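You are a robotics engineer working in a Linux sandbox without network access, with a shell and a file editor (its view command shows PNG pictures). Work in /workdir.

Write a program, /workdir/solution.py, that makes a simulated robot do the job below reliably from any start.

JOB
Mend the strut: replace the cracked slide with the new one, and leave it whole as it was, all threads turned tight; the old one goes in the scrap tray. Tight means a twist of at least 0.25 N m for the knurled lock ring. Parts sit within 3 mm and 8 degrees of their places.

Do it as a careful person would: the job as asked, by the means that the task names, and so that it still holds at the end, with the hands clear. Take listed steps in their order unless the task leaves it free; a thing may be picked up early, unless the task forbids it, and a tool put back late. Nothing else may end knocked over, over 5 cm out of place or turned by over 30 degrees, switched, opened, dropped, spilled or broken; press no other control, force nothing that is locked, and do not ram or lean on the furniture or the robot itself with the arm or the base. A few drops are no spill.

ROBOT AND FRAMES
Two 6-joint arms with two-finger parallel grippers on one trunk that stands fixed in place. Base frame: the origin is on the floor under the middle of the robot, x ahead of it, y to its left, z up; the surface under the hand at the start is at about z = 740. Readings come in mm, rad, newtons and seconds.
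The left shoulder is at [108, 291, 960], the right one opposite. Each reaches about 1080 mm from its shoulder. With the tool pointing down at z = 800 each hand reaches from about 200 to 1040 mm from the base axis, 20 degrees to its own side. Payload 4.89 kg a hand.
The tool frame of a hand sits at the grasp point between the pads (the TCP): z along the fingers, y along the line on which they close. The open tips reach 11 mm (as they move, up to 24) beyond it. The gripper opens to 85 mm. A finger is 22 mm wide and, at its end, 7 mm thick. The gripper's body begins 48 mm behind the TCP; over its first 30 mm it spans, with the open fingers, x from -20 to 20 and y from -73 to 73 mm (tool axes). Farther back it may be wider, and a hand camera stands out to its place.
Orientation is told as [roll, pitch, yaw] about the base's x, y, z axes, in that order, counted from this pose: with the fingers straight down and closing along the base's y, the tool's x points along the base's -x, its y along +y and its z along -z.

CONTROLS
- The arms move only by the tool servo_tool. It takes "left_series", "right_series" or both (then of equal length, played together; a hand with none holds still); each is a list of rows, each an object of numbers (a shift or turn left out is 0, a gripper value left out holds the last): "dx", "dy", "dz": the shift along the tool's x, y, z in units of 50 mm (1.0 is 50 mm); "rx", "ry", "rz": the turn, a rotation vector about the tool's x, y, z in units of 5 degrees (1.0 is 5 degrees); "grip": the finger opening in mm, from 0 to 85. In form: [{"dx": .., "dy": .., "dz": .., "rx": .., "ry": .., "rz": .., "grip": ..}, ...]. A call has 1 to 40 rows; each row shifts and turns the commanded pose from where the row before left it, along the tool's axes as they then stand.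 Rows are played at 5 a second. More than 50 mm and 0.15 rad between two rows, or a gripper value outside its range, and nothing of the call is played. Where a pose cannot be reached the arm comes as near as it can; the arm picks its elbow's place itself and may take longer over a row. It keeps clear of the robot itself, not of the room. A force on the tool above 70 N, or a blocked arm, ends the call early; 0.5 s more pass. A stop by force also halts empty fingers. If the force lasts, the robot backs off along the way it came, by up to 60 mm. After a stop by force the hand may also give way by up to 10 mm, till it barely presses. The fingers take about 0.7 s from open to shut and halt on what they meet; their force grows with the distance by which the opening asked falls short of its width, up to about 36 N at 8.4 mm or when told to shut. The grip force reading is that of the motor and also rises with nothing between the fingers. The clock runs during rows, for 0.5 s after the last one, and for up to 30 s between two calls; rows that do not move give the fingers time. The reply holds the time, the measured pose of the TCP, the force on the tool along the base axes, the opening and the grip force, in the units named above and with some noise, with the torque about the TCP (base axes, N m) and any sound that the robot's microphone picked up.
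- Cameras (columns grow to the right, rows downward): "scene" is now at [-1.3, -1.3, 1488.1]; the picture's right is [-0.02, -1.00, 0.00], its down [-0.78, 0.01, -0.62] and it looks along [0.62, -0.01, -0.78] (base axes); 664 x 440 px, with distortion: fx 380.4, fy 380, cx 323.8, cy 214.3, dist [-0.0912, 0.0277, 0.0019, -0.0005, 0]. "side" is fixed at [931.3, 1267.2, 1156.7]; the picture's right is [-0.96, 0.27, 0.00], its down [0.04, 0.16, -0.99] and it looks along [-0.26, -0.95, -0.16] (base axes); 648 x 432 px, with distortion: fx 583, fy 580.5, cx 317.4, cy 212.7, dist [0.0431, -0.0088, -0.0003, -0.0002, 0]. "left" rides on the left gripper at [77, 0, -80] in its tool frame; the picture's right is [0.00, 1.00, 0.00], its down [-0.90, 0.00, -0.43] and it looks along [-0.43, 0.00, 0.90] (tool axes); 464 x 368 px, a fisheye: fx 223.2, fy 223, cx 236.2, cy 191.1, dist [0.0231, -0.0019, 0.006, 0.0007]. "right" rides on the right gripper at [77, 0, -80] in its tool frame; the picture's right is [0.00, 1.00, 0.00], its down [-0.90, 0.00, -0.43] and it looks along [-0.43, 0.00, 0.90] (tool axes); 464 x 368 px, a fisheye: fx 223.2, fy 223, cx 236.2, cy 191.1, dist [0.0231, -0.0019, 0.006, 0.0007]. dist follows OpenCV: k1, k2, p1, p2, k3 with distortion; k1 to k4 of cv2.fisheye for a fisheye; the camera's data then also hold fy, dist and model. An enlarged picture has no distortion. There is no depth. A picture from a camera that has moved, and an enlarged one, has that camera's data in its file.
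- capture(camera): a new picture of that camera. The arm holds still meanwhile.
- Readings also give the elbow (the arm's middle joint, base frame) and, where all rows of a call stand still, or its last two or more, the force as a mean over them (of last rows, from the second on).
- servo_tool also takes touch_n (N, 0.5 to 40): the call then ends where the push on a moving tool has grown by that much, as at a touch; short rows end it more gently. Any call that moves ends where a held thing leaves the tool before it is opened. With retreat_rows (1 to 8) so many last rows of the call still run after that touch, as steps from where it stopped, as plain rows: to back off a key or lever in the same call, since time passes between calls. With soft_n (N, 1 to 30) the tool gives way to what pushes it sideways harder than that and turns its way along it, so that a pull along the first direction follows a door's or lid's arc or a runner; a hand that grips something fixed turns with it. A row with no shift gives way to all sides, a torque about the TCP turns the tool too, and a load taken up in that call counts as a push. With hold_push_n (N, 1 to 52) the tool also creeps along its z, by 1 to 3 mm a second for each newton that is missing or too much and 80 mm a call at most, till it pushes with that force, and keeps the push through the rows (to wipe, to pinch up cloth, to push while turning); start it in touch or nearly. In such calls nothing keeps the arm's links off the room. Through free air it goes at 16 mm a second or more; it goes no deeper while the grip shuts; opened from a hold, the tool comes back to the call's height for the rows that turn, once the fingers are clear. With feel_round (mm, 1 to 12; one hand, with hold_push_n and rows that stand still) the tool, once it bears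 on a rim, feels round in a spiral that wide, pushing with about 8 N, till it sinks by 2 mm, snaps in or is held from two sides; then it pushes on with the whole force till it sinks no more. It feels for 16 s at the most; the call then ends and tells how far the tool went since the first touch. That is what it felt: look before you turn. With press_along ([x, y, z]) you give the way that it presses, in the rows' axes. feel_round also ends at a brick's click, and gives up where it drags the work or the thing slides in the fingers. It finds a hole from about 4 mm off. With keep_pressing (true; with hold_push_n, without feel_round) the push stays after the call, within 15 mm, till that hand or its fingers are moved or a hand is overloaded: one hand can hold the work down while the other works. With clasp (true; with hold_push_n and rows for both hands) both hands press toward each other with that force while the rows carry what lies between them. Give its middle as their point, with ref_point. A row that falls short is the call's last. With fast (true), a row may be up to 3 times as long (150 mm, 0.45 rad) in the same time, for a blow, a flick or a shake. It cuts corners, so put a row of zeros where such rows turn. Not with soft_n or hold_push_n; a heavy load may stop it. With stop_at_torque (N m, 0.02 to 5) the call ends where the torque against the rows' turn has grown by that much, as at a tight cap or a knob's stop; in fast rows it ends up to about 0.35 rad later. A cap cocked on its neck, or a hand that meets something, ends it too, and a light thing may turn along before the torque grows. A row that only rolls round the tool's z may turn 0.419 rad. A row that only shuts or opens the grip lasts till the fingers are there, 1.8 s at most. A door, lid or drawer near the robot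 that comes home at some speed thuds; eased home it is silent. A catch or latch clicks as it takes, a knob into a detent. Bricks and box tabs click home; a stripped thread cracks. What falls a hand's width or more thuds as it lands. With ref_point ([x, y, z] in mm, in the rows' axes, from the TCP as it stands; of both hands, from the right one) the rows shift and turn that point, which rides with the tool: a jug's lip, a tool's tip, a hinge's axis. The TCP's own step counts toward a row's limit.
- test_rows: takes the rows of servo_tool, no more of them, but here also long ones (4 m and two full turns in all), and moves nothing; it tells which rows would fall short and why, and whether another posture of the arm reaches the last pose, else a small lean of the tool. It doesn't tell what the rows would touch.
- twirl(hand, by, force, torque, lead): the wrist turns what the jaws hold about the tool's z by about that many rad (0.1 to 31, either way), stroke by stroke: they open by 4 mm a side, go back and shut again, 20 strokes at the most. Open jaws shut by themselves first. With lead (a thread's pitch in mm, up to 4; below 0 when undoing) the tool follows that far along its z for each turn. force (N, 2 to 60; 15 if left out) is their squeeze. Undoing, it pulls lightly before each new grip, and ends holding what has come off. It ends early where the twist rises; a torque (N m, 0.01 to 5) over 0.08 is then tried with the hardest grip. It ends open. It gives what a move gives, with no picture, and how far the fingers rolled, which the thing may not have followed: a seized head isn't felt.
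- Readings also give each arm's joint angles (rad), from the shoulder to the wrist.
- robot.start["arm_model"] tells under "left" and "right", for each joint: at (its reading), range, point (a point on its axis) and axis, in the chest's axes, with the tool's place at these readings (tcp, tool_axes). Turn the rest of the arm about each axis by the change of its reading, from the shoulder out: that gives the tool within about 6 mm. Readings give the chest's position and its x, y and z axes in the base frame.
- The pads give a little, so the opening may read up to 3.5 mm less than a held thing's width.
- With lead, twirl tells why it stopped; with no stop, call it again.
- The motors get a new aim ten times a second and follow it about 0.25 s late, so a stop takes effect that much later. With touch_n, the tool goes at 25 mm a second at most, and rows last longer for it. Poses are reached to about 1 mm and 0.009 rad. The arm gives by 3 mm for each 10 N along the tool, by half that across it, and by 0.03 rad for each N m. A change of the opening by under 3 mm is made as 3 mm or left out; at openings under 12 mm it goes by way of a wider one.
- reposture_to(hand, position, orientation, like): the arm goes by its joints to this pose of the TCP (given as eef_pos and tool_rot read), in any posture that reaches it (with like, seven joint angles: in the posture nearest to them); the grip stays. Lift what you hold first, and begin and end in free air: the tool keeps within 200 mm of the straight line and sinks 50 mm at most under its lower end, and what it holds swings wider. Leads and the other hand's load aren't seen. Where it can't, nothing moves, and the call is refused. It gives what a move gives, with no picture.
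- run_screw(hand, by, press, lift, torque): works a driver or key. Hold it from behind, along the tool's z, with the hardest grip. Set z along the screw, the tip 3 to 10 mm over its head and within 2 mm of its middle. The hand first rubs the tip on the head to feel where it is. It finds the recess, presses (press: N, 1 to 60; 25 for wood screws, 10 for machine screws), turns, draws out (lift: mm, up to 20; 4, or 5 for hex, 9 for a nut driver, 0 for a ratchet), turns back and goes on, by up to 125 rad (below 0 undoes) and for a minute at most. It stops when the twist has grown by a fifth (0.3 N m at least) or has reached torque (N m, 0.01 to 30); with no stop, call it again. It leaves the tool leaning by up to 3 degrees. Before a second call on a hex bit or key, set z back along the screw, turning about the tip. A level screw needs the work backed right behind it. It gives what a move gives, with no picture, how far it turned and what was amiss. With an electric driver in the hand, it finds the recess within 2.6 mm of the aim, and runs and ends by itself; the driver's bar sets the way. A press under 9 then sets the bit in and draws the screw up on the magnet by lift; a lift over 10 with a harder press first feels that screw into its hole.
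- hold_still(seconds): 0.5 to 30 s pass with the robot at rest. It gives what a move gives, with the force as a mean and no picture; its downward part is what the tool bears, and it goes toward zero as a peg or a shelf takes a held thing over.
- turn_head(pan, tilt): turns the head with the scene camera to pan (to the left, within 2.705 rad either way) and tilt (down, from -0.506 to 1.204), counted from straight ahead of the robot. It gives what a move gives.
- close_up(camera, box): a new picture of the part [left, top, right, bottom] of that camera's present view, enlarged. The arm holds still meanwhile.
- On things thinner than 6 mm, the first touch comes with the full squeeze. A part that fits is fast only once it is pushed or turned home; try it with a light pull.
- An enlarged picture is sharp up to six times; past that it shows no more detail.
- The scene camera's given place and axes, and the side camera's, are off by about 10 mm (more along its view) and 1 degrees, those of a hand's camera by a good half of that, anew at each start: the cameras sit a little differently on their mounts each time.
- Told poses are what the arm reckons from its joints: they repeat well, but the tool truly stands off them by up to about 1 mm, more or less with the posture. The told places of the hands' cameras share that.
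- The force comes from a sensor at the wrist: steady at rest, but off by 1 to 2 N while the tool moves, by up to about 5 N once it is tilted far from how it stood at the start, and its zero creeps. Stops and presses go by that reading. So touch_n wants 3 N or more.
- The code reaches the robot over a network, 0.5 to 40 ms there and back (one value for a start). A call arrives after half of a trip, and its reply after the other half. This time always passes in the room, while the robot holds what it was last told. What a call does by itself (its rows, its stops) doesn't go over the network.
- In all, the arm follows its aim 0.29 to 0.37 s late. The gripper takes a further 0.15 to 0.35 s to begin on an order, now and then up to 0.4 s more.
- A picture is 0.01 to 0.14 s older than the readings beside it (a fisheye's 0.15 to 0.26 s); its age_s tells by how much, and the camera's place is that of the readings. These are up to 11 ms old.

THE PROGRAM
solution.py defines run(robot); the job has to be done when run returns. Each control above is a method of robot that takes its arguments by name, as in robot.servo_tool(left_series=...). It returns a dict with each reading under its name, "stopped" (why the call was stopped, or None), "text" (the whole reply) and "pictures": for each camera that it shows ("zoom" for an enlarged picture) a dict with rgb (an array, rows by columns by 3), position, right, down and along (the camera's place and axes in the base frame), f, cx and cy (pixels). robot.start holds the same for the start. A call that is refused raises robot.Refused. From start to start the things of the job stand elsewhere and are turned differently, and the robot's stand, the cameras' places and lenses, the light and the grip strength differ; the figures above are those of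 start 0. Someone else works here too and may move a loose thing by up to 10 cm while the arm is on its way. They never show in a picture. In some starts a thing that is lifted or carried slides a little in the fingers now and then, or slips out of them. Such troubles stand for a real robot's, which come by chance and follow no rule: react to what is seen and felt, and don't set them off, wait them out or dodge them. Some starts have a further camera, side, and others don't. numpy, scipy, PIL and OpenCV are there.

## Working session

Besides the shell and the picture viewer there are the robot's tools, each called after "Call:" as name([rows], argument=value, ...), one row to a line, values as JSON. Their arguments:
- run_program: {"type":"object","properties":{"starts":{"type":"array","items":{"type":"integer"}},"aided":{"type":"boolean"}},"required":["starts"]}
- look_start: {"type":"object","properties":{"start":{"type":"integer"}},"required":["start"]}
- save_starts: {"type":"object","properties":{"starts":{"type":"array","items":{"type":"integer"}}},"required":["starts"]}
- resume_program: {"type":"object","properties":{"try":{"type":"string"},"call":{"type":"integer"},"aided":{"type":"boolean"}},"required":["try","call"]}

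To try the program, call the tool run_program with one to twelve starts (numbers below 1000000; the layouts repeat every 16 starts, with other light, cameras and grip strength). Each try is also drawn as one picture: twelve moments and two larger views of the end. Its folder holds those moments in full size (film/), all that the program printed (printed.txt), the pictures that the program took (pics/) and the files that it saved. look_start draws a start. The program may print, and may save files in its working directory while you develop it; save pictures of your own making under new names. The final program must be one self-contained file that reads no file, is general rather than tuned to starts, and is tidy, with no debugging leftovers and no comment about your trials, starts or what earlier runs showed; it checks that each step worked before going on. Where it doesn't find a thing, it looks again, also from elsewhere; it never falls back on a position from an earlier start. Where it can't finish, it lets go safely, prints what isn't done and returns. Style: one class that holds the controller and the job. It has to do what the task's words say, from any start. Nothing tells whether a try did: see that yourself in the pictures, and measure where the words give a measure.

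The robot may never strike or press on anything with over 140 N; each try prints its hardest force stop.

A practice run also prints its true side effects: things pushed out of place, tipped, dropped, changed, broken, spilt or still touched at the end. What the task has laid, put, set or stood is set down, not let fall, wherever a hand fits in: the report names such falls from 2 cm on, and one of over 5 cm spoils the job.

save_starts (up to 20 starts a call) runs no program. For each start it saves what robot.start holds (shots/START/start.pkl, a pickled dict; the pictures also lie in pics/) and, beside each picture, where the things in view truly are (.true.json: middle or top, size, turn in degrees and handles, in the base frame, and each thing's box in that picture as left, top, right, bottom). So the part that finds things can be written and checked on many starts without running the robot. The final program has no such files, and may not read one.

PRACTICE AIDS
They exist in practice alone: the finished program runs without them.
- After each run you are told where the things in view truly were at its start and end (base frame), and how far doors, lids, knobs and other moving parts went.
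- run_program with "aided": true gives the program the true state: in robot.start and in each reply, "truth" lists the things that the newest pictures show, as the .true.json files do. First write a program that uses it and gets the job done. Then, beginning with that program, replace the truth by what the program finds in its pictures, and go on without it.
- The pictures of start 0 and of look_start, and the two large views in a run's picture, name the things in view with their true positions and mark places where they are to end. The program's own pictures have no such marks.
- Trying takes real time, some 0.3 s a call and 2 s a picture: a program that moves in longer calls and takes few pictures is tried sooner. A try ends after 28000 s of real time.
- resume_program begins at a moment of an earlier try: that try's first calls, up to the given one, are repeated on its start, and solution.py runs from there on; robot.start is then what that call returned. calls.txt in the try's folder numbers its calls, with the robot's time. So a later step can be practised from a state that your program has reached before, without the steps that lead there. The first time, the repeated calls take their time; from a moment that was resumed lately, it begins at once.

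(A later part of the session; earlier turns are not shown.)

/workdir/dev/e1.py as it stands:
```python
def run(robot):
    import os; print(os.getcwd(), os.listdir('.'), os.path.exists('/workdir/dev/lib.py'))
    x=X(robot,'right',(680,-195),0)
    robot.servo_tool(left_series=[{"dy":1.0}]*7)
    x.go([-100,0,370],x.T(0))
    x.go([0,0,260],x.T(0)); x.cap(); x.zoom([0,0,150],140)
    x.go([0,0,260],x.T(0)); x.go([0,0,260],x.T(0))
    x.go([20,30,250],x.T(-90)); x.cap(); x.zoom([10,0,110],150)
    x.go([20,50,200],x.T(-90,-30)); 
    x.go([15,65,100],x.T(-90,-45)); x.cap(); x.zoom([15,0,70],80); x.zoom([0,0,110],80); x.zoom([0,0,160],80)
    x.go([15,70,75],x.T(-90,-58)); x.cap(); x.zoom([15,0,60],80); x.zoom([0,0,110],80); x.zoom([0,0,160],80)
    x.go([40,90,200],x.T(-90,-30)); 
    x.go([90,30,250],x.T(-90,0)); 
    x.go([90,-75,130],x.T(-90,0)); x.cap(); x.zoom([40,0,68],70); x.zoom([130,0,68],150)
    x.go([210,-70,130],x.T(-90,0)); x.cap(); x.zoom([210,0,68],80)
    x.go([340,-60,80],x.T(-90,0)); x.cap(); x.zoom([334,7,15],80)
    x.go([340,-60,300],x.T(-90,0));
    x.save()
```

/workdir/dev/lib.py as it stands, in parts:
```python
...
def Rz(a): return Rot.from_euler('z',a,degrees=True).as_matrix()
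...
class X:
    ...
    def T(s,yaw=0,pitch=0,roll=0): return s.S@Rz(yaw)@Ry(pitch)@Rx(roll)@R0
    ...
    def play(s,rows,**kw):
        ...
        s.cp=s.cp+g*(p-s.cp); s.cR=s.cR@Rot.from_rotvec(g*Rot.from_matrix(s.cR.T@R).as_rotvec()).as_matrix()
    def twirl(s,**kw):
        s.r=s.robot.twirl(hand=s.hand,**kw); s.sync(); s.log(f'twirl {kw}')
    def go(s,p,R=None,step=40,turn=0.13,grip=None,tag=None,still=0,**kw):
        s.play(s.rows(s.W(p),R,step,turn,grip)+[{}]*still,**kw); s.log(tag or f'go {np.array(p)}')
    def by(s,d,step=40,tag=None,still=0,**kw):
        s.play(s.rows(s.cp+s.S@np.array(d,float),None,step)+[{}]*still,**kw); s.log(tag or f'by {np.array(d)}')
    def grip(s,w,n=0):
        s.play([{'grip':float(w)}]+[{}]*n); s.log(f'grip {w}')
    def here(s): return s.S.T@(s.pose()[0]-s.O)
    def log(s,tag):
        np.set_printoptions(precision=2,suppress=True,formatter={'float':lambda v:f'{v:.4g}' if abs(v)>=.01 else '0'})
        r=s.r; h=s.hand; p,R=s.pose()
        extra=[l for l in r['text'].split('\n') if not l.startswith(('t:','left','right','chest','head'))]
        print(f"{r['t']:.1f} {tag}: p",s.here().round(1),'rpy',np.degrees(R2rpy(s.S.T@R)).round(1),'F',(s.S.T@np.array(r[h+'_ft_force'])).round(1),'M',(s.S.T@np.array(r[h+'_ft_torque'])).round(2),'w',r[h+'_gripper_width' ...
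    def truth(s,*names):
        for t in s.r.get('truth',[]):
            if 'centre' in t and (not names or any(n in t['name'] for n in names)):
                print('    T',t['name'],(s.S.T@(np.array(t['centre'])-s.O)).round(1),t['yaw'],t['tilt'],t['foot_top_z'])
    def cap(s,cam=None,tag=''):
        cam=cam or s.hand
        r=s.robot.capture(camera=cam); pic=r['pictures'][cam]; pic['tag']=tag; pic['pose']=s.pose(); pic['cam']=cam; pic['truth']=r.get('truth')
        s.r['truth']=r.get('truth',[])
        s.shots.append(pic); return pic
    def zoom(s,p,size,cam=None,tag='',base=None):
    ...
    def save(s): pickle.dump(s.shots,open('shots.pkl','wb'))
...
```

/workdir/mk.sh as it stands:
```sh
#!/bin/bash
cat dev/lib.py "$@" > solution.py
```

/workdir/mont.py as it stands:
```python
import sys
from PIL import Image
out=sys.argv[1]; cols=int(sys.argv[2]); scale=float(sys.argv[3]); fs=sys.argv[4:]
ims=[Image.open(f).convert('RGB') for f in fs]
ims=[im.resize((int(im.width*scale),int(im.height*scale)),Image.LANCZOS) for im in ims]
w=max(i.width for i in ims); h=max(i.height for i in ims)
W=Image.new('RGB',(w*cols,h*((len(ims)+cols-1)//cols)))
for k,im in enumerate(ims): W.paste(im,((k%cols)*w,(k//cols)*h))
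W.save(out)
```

```bash
cd /workdir; head -12 runs/005_start0/printed.txt | cut -c1-220; P=runs/005_start0/pics; ls $P/*png | xargs -n1 basename | tr '\n' ' '; python3 mont.py view/a.png 4 0.9 $(ls $P/*_left.png $P/*zoom.png | sort | tail -n +2 | head -9) $(ls $P/*_left.png | tail -3)
```

```text
2.7 go [  0   0 300]: p [-0.4 -0.1 300.3] rpy [0.2 0.2 -0.1] F [0.1 0.2 -0.2] M [-0.04 0.02 0] w 55.1 g 0.0  
4.2 go [  0   0 170]: p [0.6 0 170.2] rpy [-0.2 0 -0.2] F [0 0.3 0.1] M [-0.04 -0.01 0.01] w 55.1 g 0.1  
5.9 grip 0: p [0.5 -0.5 170.3] rpy [-0.3 -0.1 -0.2] F [1.8 -2.5 0] M [-0.04 0 0.01] w 30.3 g 35.9  
7.4 by [0 0 3]: p [0.5 -0.5 170.3] rpy [-0.3 -0.1 -0.2] F [2.4 -4 -6] M [-0.1 -0.07 -0.01] w 30.3 g 35.7  
8.9 by [0 0 3]: p [0.4 -0.6 170.3] rpy [-0.3 -0.1 -0.1] F [2.9 -5.2 -12.4] M [-0.18 -0.1 0.02] w 30.3 g 35.4  
10.4 by [0 0 3]: p [0.4 -0.1 179.5] rpy [-0.2 -0.1 -0.2] F [0.5 0.2 -0.3] M [-0.03 0.03 0.01] w 30.3 g 35.8  heard: pop
11.9 by [0 0 3]: p [0.3 -0.3 182.2] rpy [-0.2 -0.1 -0.2] F [-0.1 -0.1 -0.5] M [0 -0.04 0.01] w 30.3 g 35.5  
13.4 by [0 0 3]: p [0.2 -0.1 185.2] rpy [-0.2 -0.1 -0.2] F [-0.1 0 -0.7] M [0 -0.04 0] w 30.3 g 35.9  
14.4 by [ 0  0 45]: p [-0.1 0.4 230.1] rpy [-0.2 0 -0.2] F [-0.2 0.2 -0.4] M [-0.03 -0.03 0] w 30.3 g 36.0  
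    T eye cap [-1 0.7 227] -135.0 0 [940.0, 994.0]
16.0 by [-20 120   0]: p [-20.2 120.2 230.1] rpy [-0.3 -0.1 -0.2] F [-0.1 0.1 -0.2] M [-0.02 -0.02 0] w 30.3 g 36.1  
17.7 go [-20 120  40]: p [-20.5 120.1 40.3] rpy [-0.3 -0.1 -0.2] F [-0.5 0.2 -0.4] M [-0.04 -0.06 0] w 29.2 g 35.8  
000_left.png 000_right.png 000_scene.png 000_side.png 005_left.png 006_zoom.png 014_left.png 015_zoom.png 021_left.png 025_left.png 026_zoom.png 029_left.png 030_zoom.png 034_left.png 037_left.png 040_left.png 043_left.png 046_left.png 
```

View /workdir/view/a.png

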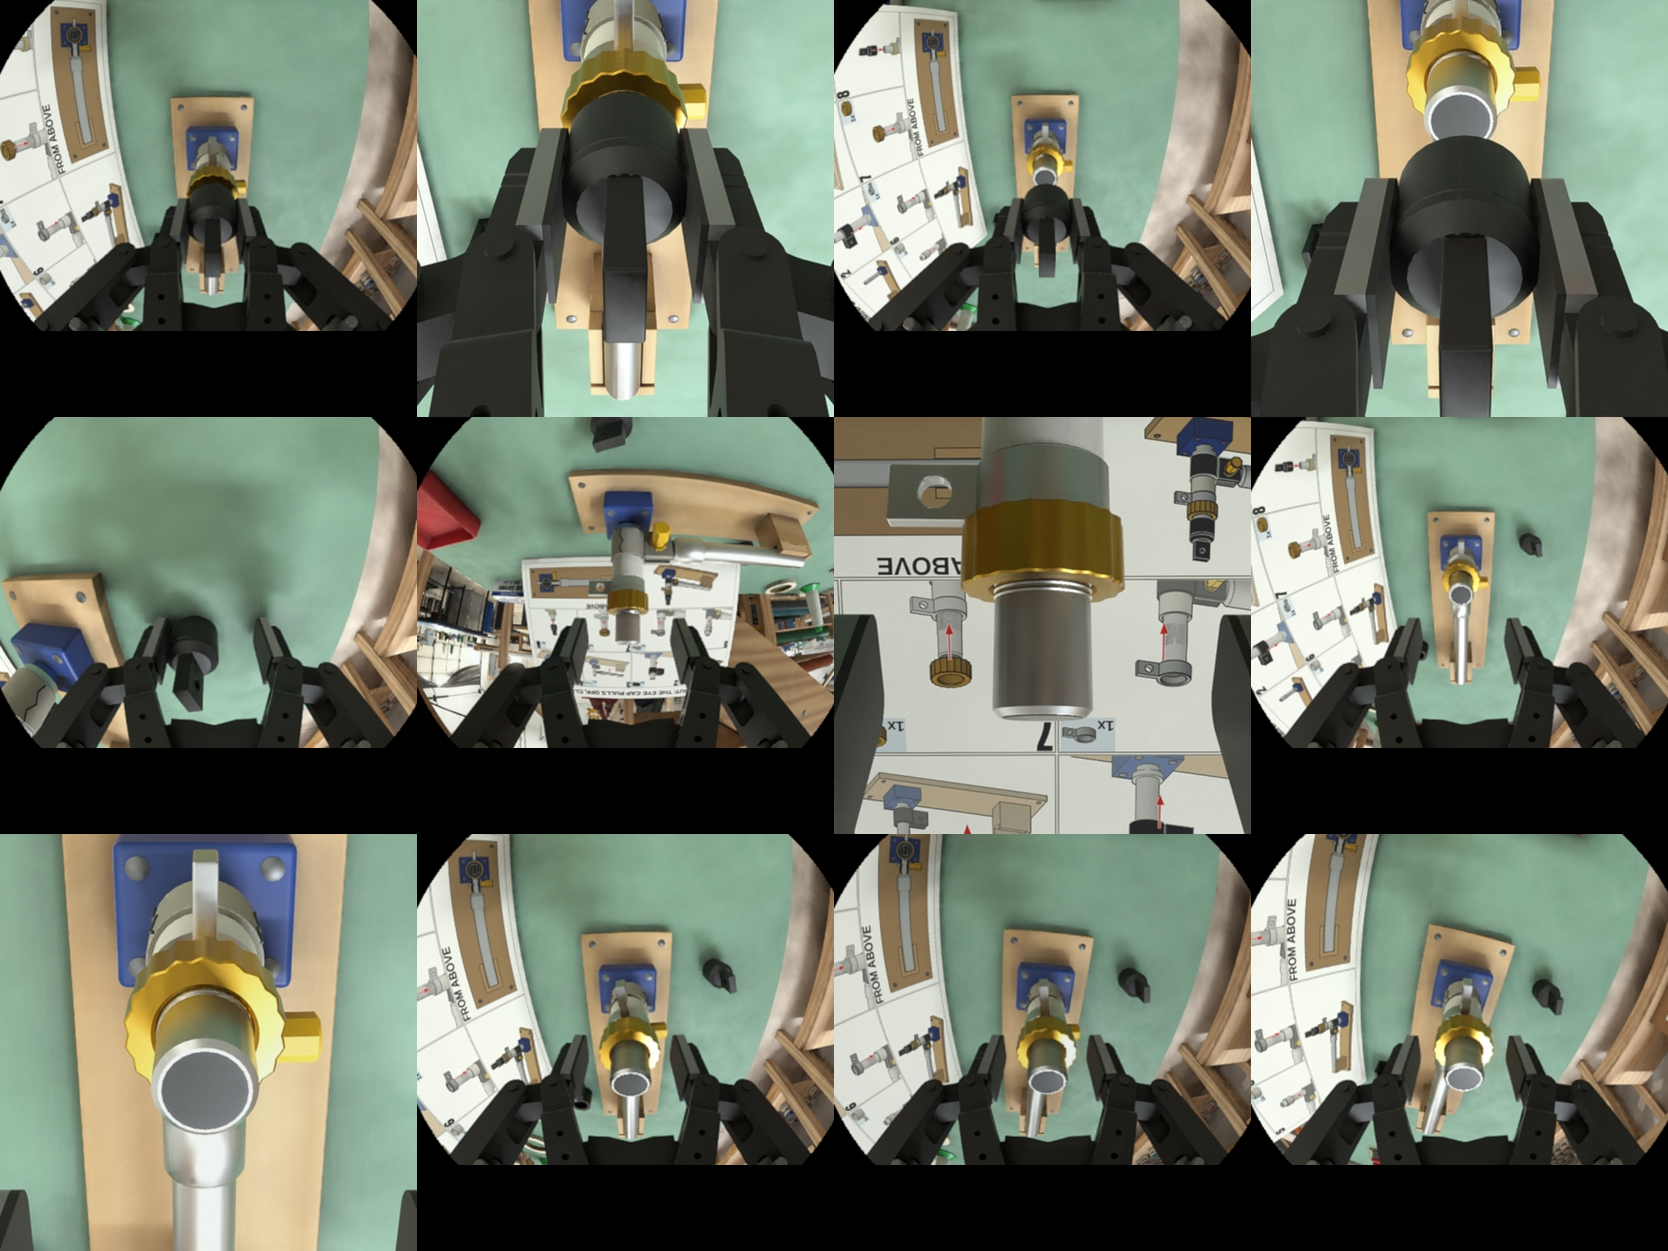

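```bash
cd /workdir; head -18 runs/005_start0/calls.txt | tr '\n' ';'; cat > dev/e4.py <<'EOF'
def run(robot):
    x=X(robot,'left',(689.2,131.2),45)
    x.log('now'); x.cap(); x.truth('cap'); x.zoom(x.here()+[0,0,-10],90); x.zoom(x.here(),120,'side')
    for k in range(5):
        x.by([0,0,-3]); x.cap(); x.truth('cap')
    x.zoom(x.here()+[0,0,-10],90); x.zoom(x.here(),120,'side')
EOF
./mk.sh dev/e4.py
```

```text
1 2.7 s servo_tool;2 4.2 s servo_tool;3 5.9 s servo_tool;4 5.9 s capture;5 5.9 s close_up;6 7.4 s servo_tool;7 8.9 s servo_tool;8 10.4 s servo_tool;9 11.9 s servo_tool;10 13.4 s servo_tool;11 14.4 s servo_tool;12 14.5 s capture;13 14.5 s close_up;14 16.0 s servo_tool;15 17.7 s servo_tool;16 19.3 s servo_tool;17 20.8 s servo_tool;18 20.8 s capture;
```

Call:
resume_program(try="runs/005_start0", call=15, aided=true)

```text
start 0: the program ran to its end; ended at 22 s after 17 calls; force stops 0; side effects: leg eye is still touched; picture: runs/006_start0/film.png
truly, at the start (base frame, mm): new slide middle [885.0, 205.0, 755.0], turned 53.0 degrees; brace tube middle [777.0, 218.0, 808.0], turned -135.0 degrees; brace pin middle [703.0, 159.0, 808.0], turned -135.0 degrees; spacer sleeve middle [689.0, 131.0, 833.0], turned -135.0 degrees; strap collar middle [682.0, 124.0, 851.0], turned -135.0 degrees; knurled lock ring middle [689.0, 131.0, 866.0], turned -135.0 degrees; eye cap middle [689.0, 131.0, 907.0], turned -135.0 degrees; cracked slide middle [699.0, 140.0, 807.0], turned -135.0 degrees; scrap tray top [458.0, -53.0, 744.0], turned -129.0 degrees; scrap tray middle [458.0, -53.0, 755.0], turned -129.0 degrees; set screw box middle [679.0, -269.0, 762.0], turned -138.0 degrees; strut leaflet middle [857.0, -22.0, 873.0],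 turned -133.0 degrees
truly, at the end (base frame, mm): new slide middle [885.0, 205.0, 755.0], turned 53.0 degrees; brace tube middle [777.0, 218.0, 808.0], turned -135.0 degrees; brace pin middle [703.0, 159.0, 808.0], turned -135.0 degrees; spacer sleeve middle [689.0, 131.0, 833.0], turned -135.0 degrees; strap collar middle [682.0, 124.0, 851.0], turned -135.0 degrees; knurled lock ring middle [689.0, 131.0, 866.0], turned -135.0 degrees; eye cap middle [589.0, 201.0, 787.0], turned -135.0 degrees; cracked slide middle [699.0, 140.0, 807.0], turned -135.0 degrees; scrap tray top [458.0, -53.0, 744.0], turned -129.0 degrees; scrap tray middle [458.0, -53.0, 755.0], turned -129.0 degrees; strut leaflet middle [857.0, -22.0, 873.0], turned -133.0 degrees; set screw box middle [679.0, -269.0, 762.0], turned -138.0 degrees
17.7 now: p [-20.6 120.1 40.2] rpy [-0.3 -0.1 -0.3] F [-0.5 0.2 -0.4] M [-0.04 -0.06 0] w 29.2 g 36.0  
    T eye cap [-21.5 120.2 61] -135.0 0 [774.0, 828.0]
18.7 by [ 0  0 -3]: p [-20.7 120 37.5] rpy [-0.2 0 -0.3] F [-0.2 0.2 -0.3] M [-0.04 -0.03 0] w 29.2 g 35.6  
    T eye cap [-21.5 120.2 59] -135.0 0 [772.0, 826.0]
19.6 by [ 0  0 -3]: p [-20.9 120.2 34.2] rpy [-0.2 0 -0.3] F [0.4 0.1 0] M [-0.03 0.06 0.01] w 29.2 g 36.4  
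    T eye cap [-21.5 120.2 55] -135.0 0 [768.0, 823.0]
20.5 by [ 0  0 -3]: p [-20.7 120 31.1] rpy [-0.2 -0.1 -0.3] F [-0.1 0.3 -0.1] M [-0.05 -0.02 0.01] w 29.2 g 36.0  
    T eye cap [-21.5 120.2 52] -135.0 0 [765.0, 820.0]
21.4 by [ 0  0 -3]: p [-20.7 120.1 28.4] rpy [-0.2 -0.1 -0.3] F [-0.1 0.3 0] M [-0.06 -0.03 0.02] w 29.2 g 36.0  
    T eye cap [-21.5 120.2 50] -135.0 0 [763.0, 817.0]
22.3 by [ 0  0 -3]: p [-20.5 119.9 25.1] rpy [-0.2 -0.1 -0.3] F [-0.3 0.1 0.4] M [-0.02 -0.05 0.01] w 29.2 g 35.8  
    T eye cap [-21.5 120.2 47] -135.0 0 [759.0, 814.0]
```

```bash
cd /workdir; P=runs/006_start0/pics; ls $P/*png | xargs -n1 basename | tr '\n' ' '; python3 mont.py view/a.png 2 0.8 $(ls $P/*zoom.png | tail -4)
```

```text
020_left.png 021_zoom.png 022_side.png 023_zoom.png 025_left.png 027_left.png 029_left.png 031_left.png 033_left.png 034_zoom.png 035_side.png 036_zoom.png 
```

View /workdir/view/a.png

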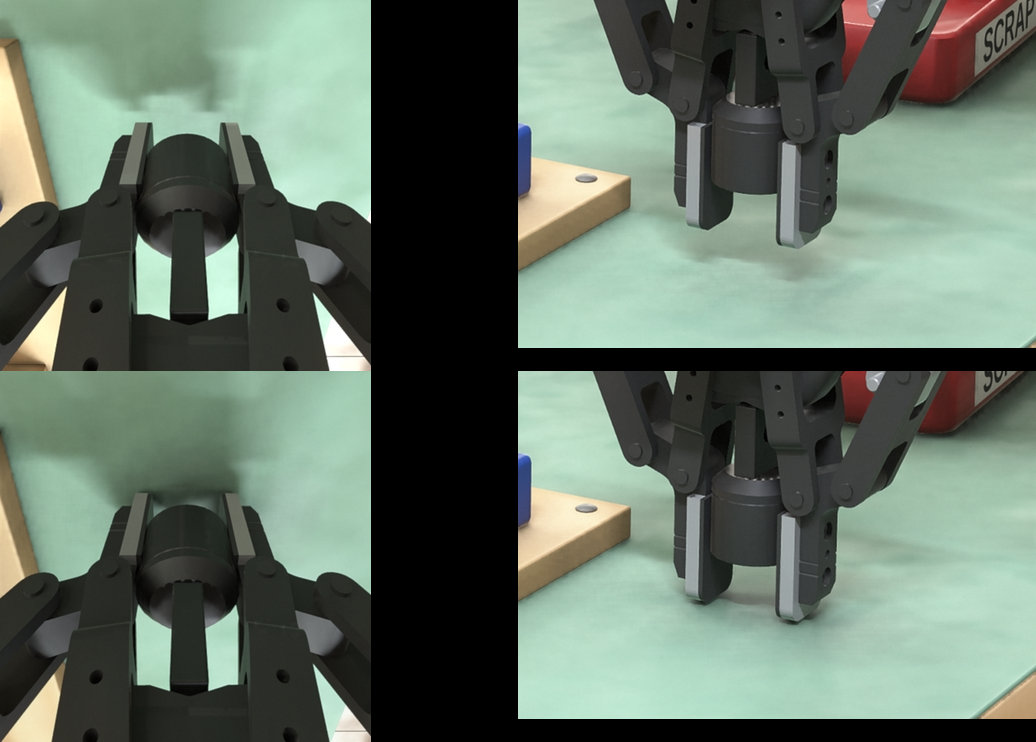

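```bash
cd /workdir; cat > dev/e4.py <<'EOF'
def run(robot):
    x=X(robot,'left',(689.2,131.2),45)
    x.log('now'); x.cap(); x.truth('cap')
    for k in range(4):
        x.by([0,0,-40],step=20); x.cap(); x.truth('cap')
    for k in range(3):
        x.by([0,0,160]); x.cap(); x.truth('cap')
        x.by([0,0,-160]); x.cap(); x.truth('cap')
EOF
./mk.sh dev/e4.py
```

```text
(no output)
```

Call:
resume_program(try="runs/005_start0", call=14, aided=true)

```text
start 0: the program ran to its end; ended at 29 s after 21 calls; force stops 0; side effects: leg eye is still touched; picture: runs/007_start0/film.png
truly, at the start (base frame, mm): new slide middle [885.0, 205.0, 755.0], turned 53.0 degrees; brace tube middle [777.0, 218.0, 808.0], turned -135.0 degrees; brace pin middle [703.0, 159.0, 808.0], turned -135.0 degrees; spacer sleeve middle [689.0, 131.0, 833.0], turned -135.0 degrees; strap collar middle [682.0, 124.0, 851.0], turned -135.0 degrees; knurled lock ring middle [689.0, 131.0, 866.0], turned -135.0 degrees; eye cap middle [689.0, 131.0, 907.0], turned -135.0 degrees; cracked slide middle [699.0, 140.0, 807.0], turned -135.0 degrees; scrap tray top [458.0, -53.0, 744.0], turned -129.0 degrees; scrap tray middle [458.0, -53.0, 755.0], turned -129.0 degrees; set screw box middle [679.0, -269.0, 762.0], turned -138.0 degrees; strut leaflet middle [857.0, -22.0, 873.0], turned -133.0 degrees
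truly, at the end (base frame, mm): new slide middle [885.0, 205.0, 755.0], turned 53.0 degrees; brace tube middle [777.0, 218.0, 808.0], turned -135.0 degrees; brace pin middle [703.0, 159.0, 808.0], turned -135.0 degrees; spacer sleeve middle [689.0, 131.0, 833.0], turned -135.0 degrees; strap collar middle [682.0, 124.0, 851.0], turned -135.0 degrees; knurled lock ring middle [689.0, 131.0, 866.0], turned -135.0 degrees; eye cap middle [591.0, 203.0, 831.0], turned -135.0 degrees; cracked slide middle [699.0, 140.0, 807.0], turned -135.0 degrees; scrap tray top [458.0, -53.0, 744.0], turned -129.0 degrees; scrap tray middle [458.0, -53.0, 755.0], turned -129.0 degrees; strut leaflet middle [857.0, -22.0, 873.0], turned -133.0 degrees; set screw box middle [679.0, -269.0, 762.0], turned -138.0 degrees
16.0 now: p [-20.3 120.4 230.2] rpy [-0.3 -0.1 -0.3] F [-0.1 0.1 -0.2] M [-0.02 -0.02 0] w 30.3 g 36.0  
    T eye cap [-21.5 120.2 227] -135.0 0 [940.0, 994.0]
17.1 by [  0   0 -40]: p [-20.5 120.2 190.4] rpy [-0.2 -0.1 -0.3] F [0.1 0.4 0.4] M [-0.06 0.02 0.02] w 29.2 g 34.4  
    T eye cap [-19.4 120.9 211] -135.0 2 [924.0, 979.0]
18.2 by [  0   0 -40]: p [-20.3 120 150.8] rpy [-0.2 -0.1 -0.3] F [0.1 0.1 -0.4] M [-0.01 0.01 0.01] w 29.2 g 35.8  
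    T eye cap [-18.7 120.2 172] -135.0 2 [884.0, 939.0]
19.3 by [  0   0 -40]: p [-20.4 119.8 110.2] rpy [-0.2 -0.1 -0.3] F [-0.1 0 0.2] M [-0.01 -0.01 0.02] w 29.2 g 36.0  
    T eye cap [-18.7 120.2 131] -135.0 2 [844.0, 899.0]
20.4 by [  0   0 -40]: p [-20.9 120.6 70.5] rpy [-0.2 -0.1 -0.3] F [0 0.3 -0.3] M [-0.04 0 0.02] w 29.2 g 36.0  
    T eye cap [-19.4 120.9 91] -135.0 2 [804.0, 859.0]
21.9 by [  0   0 160]: p [-19.7 120.7 230.4] rpy [-0.2 0 -0.3] F [-0.1 0.5 -0.5] M [-0.08 -0.03 0.01] w 29.2 g 35.8  
    T eye cap [-18.7 121.6 252] -135.0 2 [964.0, 1019.0]
23.4 by [   0    0 -160]: p [-19.9 120.7 70.4] rpy [-0.2 -0.1 -0.3] F [0.1 0.1 -0.3] M [-0.05 0.02 0.02] w 29.2 g 35.7  
    T eye cap [-18.7 120.2 91] -135.0 2 [804.0, 859.0]
24.9 by [  0   0 160]: p [-19.9 120.7 230.6] rpy [-0.2 0 -0.3] F [0.3 0.3 -0.6] M [-0.04 0.04 0] w 29.2 g 35.8  
    T eye cap [-18.7 121.6 252] -135.0 2 [964.0, 1019.0]
26.4 by [   0    0 -160]: p [-19.7 120.3 70.4] rpy [-0.2 -0.1 -0.3] F [0 0.6 0] M [-0.09 -0.01 0.02] w 29.2 g 36.8  
    T eye cap [-18.7 120.2 91] -135.0 2 [804.0, 859.0]
27.9 by [  0   0 160]: p [-19.6 120.6 230.4] rpy [-0.2 0 -0.3] F [0.1 0.1 -0.3] M [-0.01 0.01 -0.01] w 29.2 g 35.9  
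    T eye cap [-18.7 120.2 251] -135.0 2 [964.0, 1019.0]
29.4 by [   0    0 -160]: p [-19.7 120.3 70.5] rpy [-0.2 -0.1 -0.3] F [0.1 0.2 -0.3] M [-0.05 0.01 0] w 29.2 g 35.8  
    T eye cap [-18.7 120.2 91] -135.0 2 [804.0, 859.0]
```

```bash
cd /workdir
python3 - <<'EOF'
s=open('/workdir/dev/lib.py').read()
s=s.replace("r['stopped'] or '',' | '.join(extra))","' | '.join(e[:110] for e in extra))")
s=s.replace("    def twirl(s,**kw):","""    def tip(s,p,R,d): return np.array(p,float)-s.S.T@R[:,2]*d
    def look(s,*n): s.cap(); s.truth(*n)
    def spin(s,deg,dz=0,step=20,**kw):
        n=int(np.ceil(abs(deg)/step)); s.play([{'rz':deg/n/5,'dz':dz/n/50}]*n,**kw); s.log(f'spin {deg}')
    def twirl(s,**kw):""")
open('/workdir/dev/lib.py','w').write(s)
EOF
cat > dev/e5.py <<'EOF'
def run(robot):
    x=X(robot,'left',(689.2,131.2),45)
    def park(u,v,z,name,w=50,up=230):
        x.go([u,v,x.here()[2]]); x.go([u,v,z+12]); x.look(name); x.by([0,0,-20],touch_n=3); x.grip(w); x.look(name); x.go([u,v,up])
    x.go([0,0,300],x.T(0),grip=55)
    x.go([0,0,170],x.T(0)); x.grip(0)
    x.by([0,0,20],step=4); x.by([0,0,25]); park(-20,110,30,'cap')
    x.go([0,0,230],x.T(-90),grip=52); x.go([0,0,142.5],x.T(-90))
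    z=0
    for k in range(7):
        x.grip(0); x.spin(-180,-0.75); x.by([0,0,3],step=3,still=2); x.look('ring','collar')
        if x.r['left_ft_force'][2]>-2.5: break
        x.by([0,0,-3]); x.grip(48); x.spin(180)
    x.by([0,0,60],step=10); x.go(x.here(),x.T(0)); park(50,110,24,'ring')
    x.go([0,0,230],x.T(0),grip=50); x.go([0,0,129.5],x.T(0)); x.grip(0); x.by([0,0,75],step=10); park(140,110,25,'collar')
    x.go([0,0,230],x.T(0),grip=50); x.go([0,0,118],x.T(0),touch_n=5); x.grip(0); x.by([0,0,95],step=10); park(210,110,36,'spacer')
    R=x.T(-90,-15); g=x.tip([30,28,68],R,20.5)
    x.go(g+[0,30,140],R,grip=28); x.go(g+[0,10,40],R); x.cap(); x.zoom([30,10,68],70); x.go(g,R); x.grip(0); x.cap(); x.zoom([30,10,68],70)
    for k in range(5): x.by([0,3,0],step=3,still=2)
    x.by([0,25,0],step=5); x.look('pin','tube','crack'); x.zoom([30,40,68],90)
    x.save()
EOF
./mk.sh dev/e5.py
```

```text
(no output)
```

Call:
run_program(starts=[9], aided=true)

```text
start 9: the program ran to its end; ended at 143 s after 100 calls; force stops 0; side effects: leg pin is still touched; picture: runs/008_start9/film.png
truly, at the start (base frame, mm): new slide middle [886.0, 484.0, 755.0], turned 31.0 degrees; brace tube middle [777.0, 218.0, 808.0], turned -135.0 degrees; brace pin middle [703.0, 159.0, 808.0], turned -135.0 degrees; spacer sleeve middle [689.0, 131.0, 833.0], turned -135.0 degrees; strap collar middle [682.0, 124.0, 851.0], turned -135.0 degrees; knurled lock ring middle [689.0, 131.0, 866.0], turned -135.0 degrees; eye cap middle [689.0, 131.0, 907.0], turned -135.0 degrees; cracked slide middle [699.0, 140.0, 807.0], turned -135.0 degrees; scrap tray top [459.0, -78.0, 744.0], turned -132.0 degrees; scrap tray middle [459.0, -78.0, 755.0], turned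 -132.0 degrees; set screw box middle [679.0, -269.0, 762.0], turned -138.0 degrees; strut leaflet middle [900.0, 40.0, 873.0], turned -142.0 degrees
truly, at the end (base frame, mm): new slide middle [886.0, 484.0, 755.0], turned 31.0 degrees; brace tube middle [776.0, 219.0, 808.0], turned -136.0 degrees; brace pin middle [675.0, 188.0, 808.0], turned -134.0 degrees; spacer sleeve middle [760.0, 357.0, 751.0], turned -130.0 degrees; strap collar middle [721.0, 308.0, 747.0], turned -1.0 degrees; knurled lock ring middle [647.0, 244.0, 748.0], turned 136.0 degrees; eye cap middle [598.0, 195.0, 767.0], turned -135.0 degrees; cracked slide middle [699.0, 141.0, 807.0], turned -133.0 degrees; scrap tray top [459.0, -78.0, 744.0], turned -132.0 degrees; strut leaflet middle [900.0, 40.0, 873.0], turned -142.0 degrees; scrap tray middle [459.0, -78.0, 755.0], turned -132.0 degrees; set screw box middle [679.0, -269.0, 762.0], turned -138.0 degrees
0]: p [0 0.1 230.5] rpy [0.2 -0.2 0.1] F [-0.3 0 0.4] M [-0.01 -0.03 -0.04] w 50.7 g 0.0 
114.8 go [  0   0 118]: p [0.3 0 118.5] rpy [0.1 -0.1 0] F [-0.1 -0.1 1] M [0.01 -0.01 -0.02] w 50.4 g 0.1 
116.3 grip 0: p [0.2 0.1 118.6] rpy [0 -0.1 0] F [-0.1 -0.2 1.2] M [0.02 -0.01 -0.03] w 29.3 g 31.9 
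118.9 by [ 0  0 95]: p [0.2 0.1 213.1] rpy [0.2 0.2 0] F [-0.8 -0.1 -0.4] M [0.02 -0.11 -0.04] w 29.3 g 32.2 
120.8 go [210 110 213.1]: p [210.6 109.6 212.6] rpy [0.2 0.3 0] F [-0.1 -0.4 0.3] M [0.02 -0.04 -0.04] w 29.3 g 32.7 
122.5 go [210 110  48]: p [210 110.2 48.2] rpy [0.2 0.2 0] F [-0.6 -0.1 0] M [0.01 -0.11 -0.01] w 29.3 g 31.4 
    T spacer sleeve [210.4 110.3 22] -130.0 1 [751.0, 774.0]
123.9 by [  0   0 -20]: p [210.1 110 36.3] rpy [0.3 0.2 0] F [0.1 0.6 1.9] M [-0.08 0.04 -0.02] w 29.3 g 31.9 stopped in row 1 (left hand): the force on the tool changed by as much as was asked; the commanded pose now li
125.2 grip 50: p [210.1 110 36.2] rpy [0.3 0.3 0] F [0.6 0.4 0.8] M [-0.07 0.08 -0.01] w 50.0 g 0.0 
    T spacer sleeve [209.7 109.6 11] -130.0 0 [740.0, 762.0]
126.9 go [210 110 230]: p [209.4 110.6 229.7] rpy [0.2 0.2 0] F [-1.2 0.1 -0.5] M [-0.04 -0.17 -0.04] w 50.0 g 0.1 
130.2 go [30 63.31 227.8]: p [30 64.2 227.5] rpy [0.3 -15.1 -89.9] F [0.1 -0.2 -0.2] M [0.04 0.01 -0.02] w 27.9 g 0.1 
131.4 go [30 43.31 127.8]: p [29.3 43.1 127.9] rpy [0.2 -15.1 -89.9] F [-0.3 -0.7 0.7] M [0.1 -0.01 -0.01] w 27.9 g 0.0 
132.6 go [30 33.31 87.8]: p [30.3 32.8 87.9] rpy [-0.1 -15.3 -90.2] F [-0.1 -0.3 1.1] M [0.07 0 -0.03] w 27.9 g 0.1 
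133.8 grip 0: p [30.2 32.9 87.8] rpy [-0.1 -15.3 -90.2] F [0.1 -0.8 1.4] M [0.18 0.04 -0.04] w 15.2 g 31.9 
135.3 by [0 3 0]: p [29.7 35.9 87.6] rpy [-0.1 -15.3 -90.2] F [-0.4 -0.6 0.1] M [0.07 -0.07 0] w 15.2 g 31.8 
136.8 by [0 3 0]: p [29.6 38.7 88.1] rpy [-0.1 -15.2 -90.1] F [-0.2 -0.2 0.6] M [0.06 -0.06 0] w 15.2 g 31.7 
138.3 by [0 3 0]: p [29.7 41.9 87.8] rpy [-0.1 -15.3 -90.2] F [0.1 -0.4 1.4] M [0.06 -0.02 -0.02] w 15.2 g 32.3 
139.8 by [0 3 0]: p [30.1 44.1 87.6] rpy [-0.1 -15.3 -90.2] F [0 -0.1 0.6] M [0.01 -0.01 -0.03] w 15.2 g 32.1 
141.2 by [0 3 0]: p [29.7 47.1 88.4] rpy [-0.1 -15.2 -90.2] F [0.4 -0.6 0.6] M [0.11 0.04 -0.04] w 15.2 g 31.7 
143.1 by [ 0 25  0]: p [30.1 72.3 88] rpy [-0.1 -15.3 -90.1] F [0.4 -0.6 0.6] M [0.09 0.04 -0.05] w 15.2 g 31.8 
    T brace tube [123.5 0.7 68] -136.0 0 [794.0, 822.0]
    T brace pin [30.1 50.2 68] -134.0 94 [798.0, 817.0]
    T cracked slide [13.9 0 67] -133.0 0 [792.0, 822.0]
```

```bash
cd /workdir; grep -v -E "grip 48|spin 180|grip 0|by \[ 0  0 -3\]" runs/008_start9/printed.txt | cut -c1-135 | sed -n '3,56p' | sed 's/rpy \[[^]]*\]//'; P=runs/008_start9/pics; python3 mont.py view/a.png 3 1 $(ls $P/*zoom.png | tail -3); tail -3 runs/008_start9/calls.txt
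```

```text
7.4 by [ 0  0 20]: p [0 -0.8 190.2]  F [-0.8 -0.2 0.2] M [-0.01 -0.09 -0.05] w 30.4 g 32.1 heard: pop
8.2 by [ 0  0 25]: p [-0.2 -0.6 215.3]  F [0.1 0.4 0.3] M [-0.08 0.04 -0.03] w 30.4 g 31.9 
9.5 go [-20 110 215.3]: p [-20.1 110.2 214.7]  F [-0.5 -0.6 0] M [0.08 -0.07 0] w 30.4 g 31.7 
11.2 go [-20 110  42]: p [-20.3 110 42]  F [-0.4 -0.6 1] M [0.09 -0.05 0] w 30.4 g 32.2 
    T eye cap [-20.1 110.3 38] -135.0 0 [751.0, 805.0]
12.6 by [  0   0 -20]: p [-19.5 109.3 30.4]  F [-0.1 0.1 2] M [-0.04 -0.04 -0.02] w 30.4 g 31.8 stopped in row 1 (left 
14.1 grip 50: p [-19.7 109.3 30.4]  F [0 0.1 1.2] M [-0.02 -0.01 -0.02] w 50.0 g 0.0 
    T eye cap [-19.4 109.6 27] -135.0 0 [740.0, 794.0]
15.8 go [-20 110 230]: p [-20.5 110.2 229.7]  F [-0.2 0.1 0.5] M [-0.02 -0.02 -0.03] w 50.0 g 0.1 
19.1 go [  0   0 230]: p [-0.2 -0.2 229.6]  F [0.1 -0.9 0.3] M [0.11 0 -0.03] w 53.2 g 0.0 
20.4 go [0 0 142.5]: p [-0.1 0 143]  F [-0.1 0.1 1.1] M [-0.04 -0.02 -0.01] w 53.2 g 0.1 
24.9 spin -180: p [0.1 -0.9 143.1]  F [-1.6 -2.9 0.8] M [-0.01 -0.07 -0.07] w 38.0 g 32.0 
26.2 by [0 0 3]: p [0.1 -0.9 143.1]  F [0.6 -6.2 -3.9] M [-0.04 -0.11 -0.07] w 38.0 g 31.5 
    T strap collar [5.4 -8.5 111] -9.0 0 [844.0, 858.0]
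    T knurled lock ring [-0.3 0 127] 45.0 0 [859.0, 875.0]
35.9 spin -180: p [-0.1 -0.8 144.9]  F [-1.1 -3.3 0.8] M [0.01 0.04 -0.07] w 38.0 g 31.4 
37.1 by [0 0 3]: p [-0.1 -0.8 144.9]  F [1.2 -6.3 -6.4] M [-0.2 -0.16 -0.07] w 38.0 g 31.6 
    T strap collar [5.4 -8.5 111] -9.0 0 [844.0, 858.0]
    T knurled lock ring [-0.3 0 127] -135.0 0 [859.0, 875.0]
46.6 spin -180: p [0.1 -0.9 145.8]  F [-1.3 -3.1 0.4] M [0.04 0.04 -0.04] w 38.0 g 31.5 
47.9 by [0 0 3]: p [0 -0.8 145.9]  F [1.3 -6.7 -6.6] M [-0.03 0.04 -0.04] w 38.0 g 31.5 
    T strap collar [5.4 -8.5 111] -9.0 0 [844.0, 858.0]
    T knurled lock ring [-0.3 0 128] 45.0 0 [860.0, 876.0]
57.3 spin -180: p [-0.1 -0.8 146]  F [-1.4 -2.4 0.1] M [-0.08 -0.01 -0.05] w 38.0 g 31.4 
58.6 by [0 0 3]: p [-0.1 -0.8 146.1]  F [-1.3 -3.9 -6.4] M [-0.11 -0.07 -0.05] w 38.0 g 30.9 
    T strap collar [5.4 -8.5 111] -9.0 0 [844.0, 858.0]
    T knurled lock ring [-0.3 0 129] -135.0 0 [861.0, 877.0]
67.6 spin -180: p [-0.2 -0.6 147.2]  F [-1.8 -3 0.5] M [-0.04 -0.21 -0.06] w 38.0 g 31.8 
68.9 by [0 0 3]: p [-0.1 -0.7 147.3]  F [-1.1 -4.8 -5.7] M [0.01 -0.06 -0.07] w 38.0 g 31.5 
    T strap collar [5.4 -8.5 111] -9.0 0 [844.0, 858.0]
    T knurled lock ring [-0.3 0 130] 46.0 0 [862.0, 878.0]
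77.9 spin -180: p [0.3 -0.3 148.2]  F [-1.6 -2 0.4] M [-0.02 0.01 -0.03] w 38.0 g 31.8 
79.2 by [0 0 3]: p [0.2 -0.2 150.5]  F [0.4 0.5 -0.4] M [-0.07 0.06 -0.03] w 38.0 g 32.1 
    T strap collar [5.4 -8.5 111] -9.0 0 [844.0, 858.0]
    T knurled lock ring [-0.3 0 133] -134.0 0 [865.0, 881.0]
81.1 by [ 0  0 60]: p [-0.3 0 211]  F [-0.2 0.4 -0.9] M [-0.06 -0.03 -0.03] w 38.0 g 32.1 
84.3 go [-0.2828 0 211]: p [-0.4 -0.2 211.5]  F [0.6 -0.3 -0.2] M [0 0.07 -0.02] w 38.0 g 31.8 
86.0 go [50 110 211.5]: p [50.1 110.4 211.5]  F [-0.2 -0.8 -0.4] M [0.08 -0.04 -0.03] w 38.0 g 31.7 
87.7 go [ 50 110  36]: p [50.3 109.8 35.8]  F [-0.2 -0.1 -1] M [0 -0.03 -0.03] w 38.0 g 31.8 
    T knurled lock ring [49.9 109.6 18] 136.0 0 [750.0, 766.0]
89.1 by [  0   0 -20]: p [50.1 109.7 25.9]  F [0.1 -0.1 0.6] M [-0.05 -0.02 -0.03] w 38.0 g 31.9 stopped in row 1 (left h
90.6 grip 50: p [50.1 109.7 25.9]  F [-0.3 0.1 0.7] M [-0.04 -0.04 -0.02] w 50.0 g 0.1 
    T knurled lock ring [49.9 109.6 8] 136.0 0 [740.0, 756.0]
92.5 go [ 50 110 230]: p [50.6 110.9 229.8]  F [0.3 -0.1 -0.7] M [0.03 0.03 -0.04] w 50.0 g 0.1 
94.1 go [  0   0 230]: p [0.1 -0.4 229.4]  F [-0.4 0 -0.1] M [-0.01 -0.04 -0.03] w 50.0 g 0.1 
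95.4 go [0 0 129.5]: p [0.1 -0.4 129.6]  F [-0.6 -0.9 0.4] M [0.11 -0.1 -0.03] w 50.0 g 0.0 
99.8 by [ 0  0 75]: p [0.1 -0.3 204.4]  F [-1.1 -0.6 -1.7] M [0.1 -0.14 -0.03] w 31.5 g 32.1 
101.5 go [140 110 204.4]: p [140.9 110.3 204.4]  F [0.3 -1.1 -0.1] M [0.15 0.04 -0.03] w 31.5 g 31.9 
103.1 go [140 110  37]: p [139.8 109.7 36.9]  F [-0.5 0.8 0.5] M [-0.12 -0.08 0] w 31.5 g 31.5 
    T strap collar [147.5 102.5 18] -1.0 0 [751.0, 766.0]
104.6 by [  0   0 -20]: p [139.7 110 25]  F [0.3 -0.1 0.6] M [-0.01 -0.01 -0.02] w 31.5 g 31.5 stopped in row 1 (left h
106.1 grip 50: p [139.7 110 25]  F [0.1 0.3 0.5] M [-0.04 0 -0.02] w 50.4 g 0.1 
    T strap collar [147.5 102.5 7] -1.0 0 [740.0, 754.0]
108.0 go [140 110 230]: p [139.7 109.9 231]  F [-0.3 0 0.6] M [-0.02 -0.04 -0.04] w 50.7 g 0.1 
98 143.1 s servo_tool
99 143.1 s capture
100 143.1 s close_up
```

View /workdir/view/a.png

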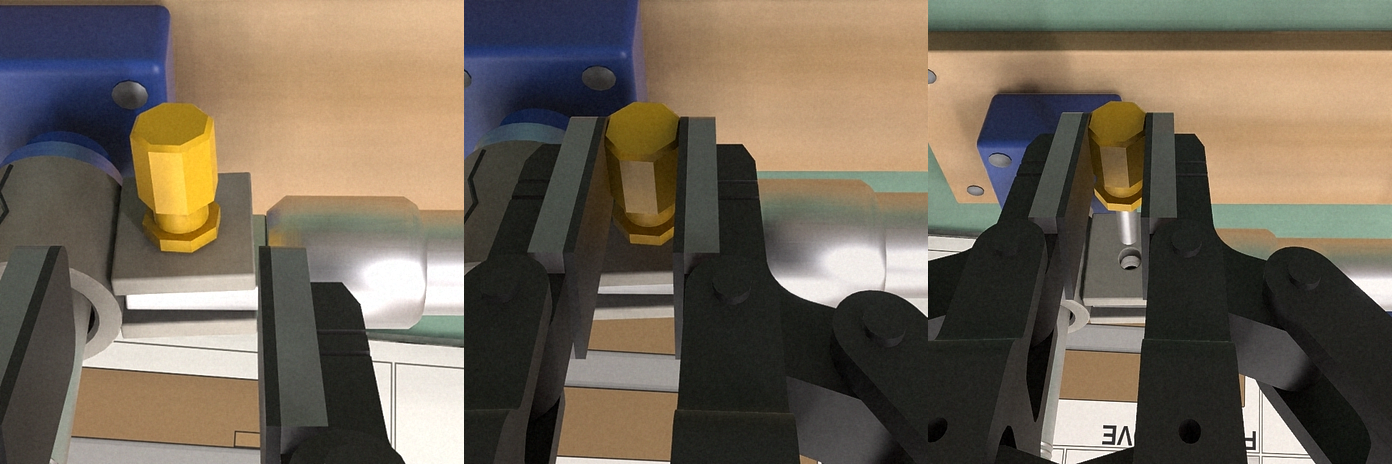

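```bash
cd /workdir
cat > dev/e6.py <<'EOF'
def run(robot):
    x=X(robot,'left',(689.2,131.2),45)
    x.by([0,20,60]); x.by([-130,25,0]); x.go([-100,115,40]); x.by([0,0,-20],touch_n=3); x.grip(28); x.look('pin'); x.by([0,0,60]); x.look('pin'); x.zoom([-100,100,7],70); x.by([0,0,120])
    x.go([120,0,200],x.T(0),grip=45); x.go([120,0,85]); x.cap(); x.grip(0); x.by([0,0,30],step=5); x.look('tube'); x.zoom([40,0,98],70); x.by([0,180,0]); x.go([120,180,45]); x.by([0,0,-25],touch_n=3); x.grip(45); x.look('tube'); x.by([0,0,170]); x.look('tube'); x.zoom([120,180,14],250)
    R=x.T(0,25); g=x.tip([34,0,71],R,12)
    x.go(g+[0,0,140],R,grip=36); x.cap(); x.zoom([10,0,100],100); x.go(g); x.grip(0); x.cap(); x.zoom([10,0,82],60)
    x.by([0,0,60],step=8);x.by([0,0,62],step=8); x.look('crack'); x.zoom([10,0,200],60); x.by([0,0,20])
    t=x.S.T@(np.array([459,-78,740])-x.O)
    x.go([t[0]+25,t[1],200],x.T(0,25)); x.go([t[0]+25,t[1],45]); x.by([0,0,-25],touch_n=3); x.grip(36); x.look('crack'); x.by([0,0,240])
    c=x.S.T@(np.array([886,484,740])-x.O); R=x.T(166,25); g=x.tip(c+Rz(166)@[20,0,19],R,12)
    x.go([200,100,280],x.T(80,10)); x.go(g+[0,0,150],R); x.go(g); x.grip(0); x.cap(); x.zoom(c+[0,0,30],70); x.by([0,0,200]);
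    R=x.T(0,25); g=x.tip([34,0,71],R,12)
    x.go([200,100,240],x.T(80,25)); x.go(g+[0,0,122],R); x.look('new'); x.zoom([10,0,200],60)
    x.save()
EOF
./mk.sh dev/e6.py
```

```text
(no output)
```

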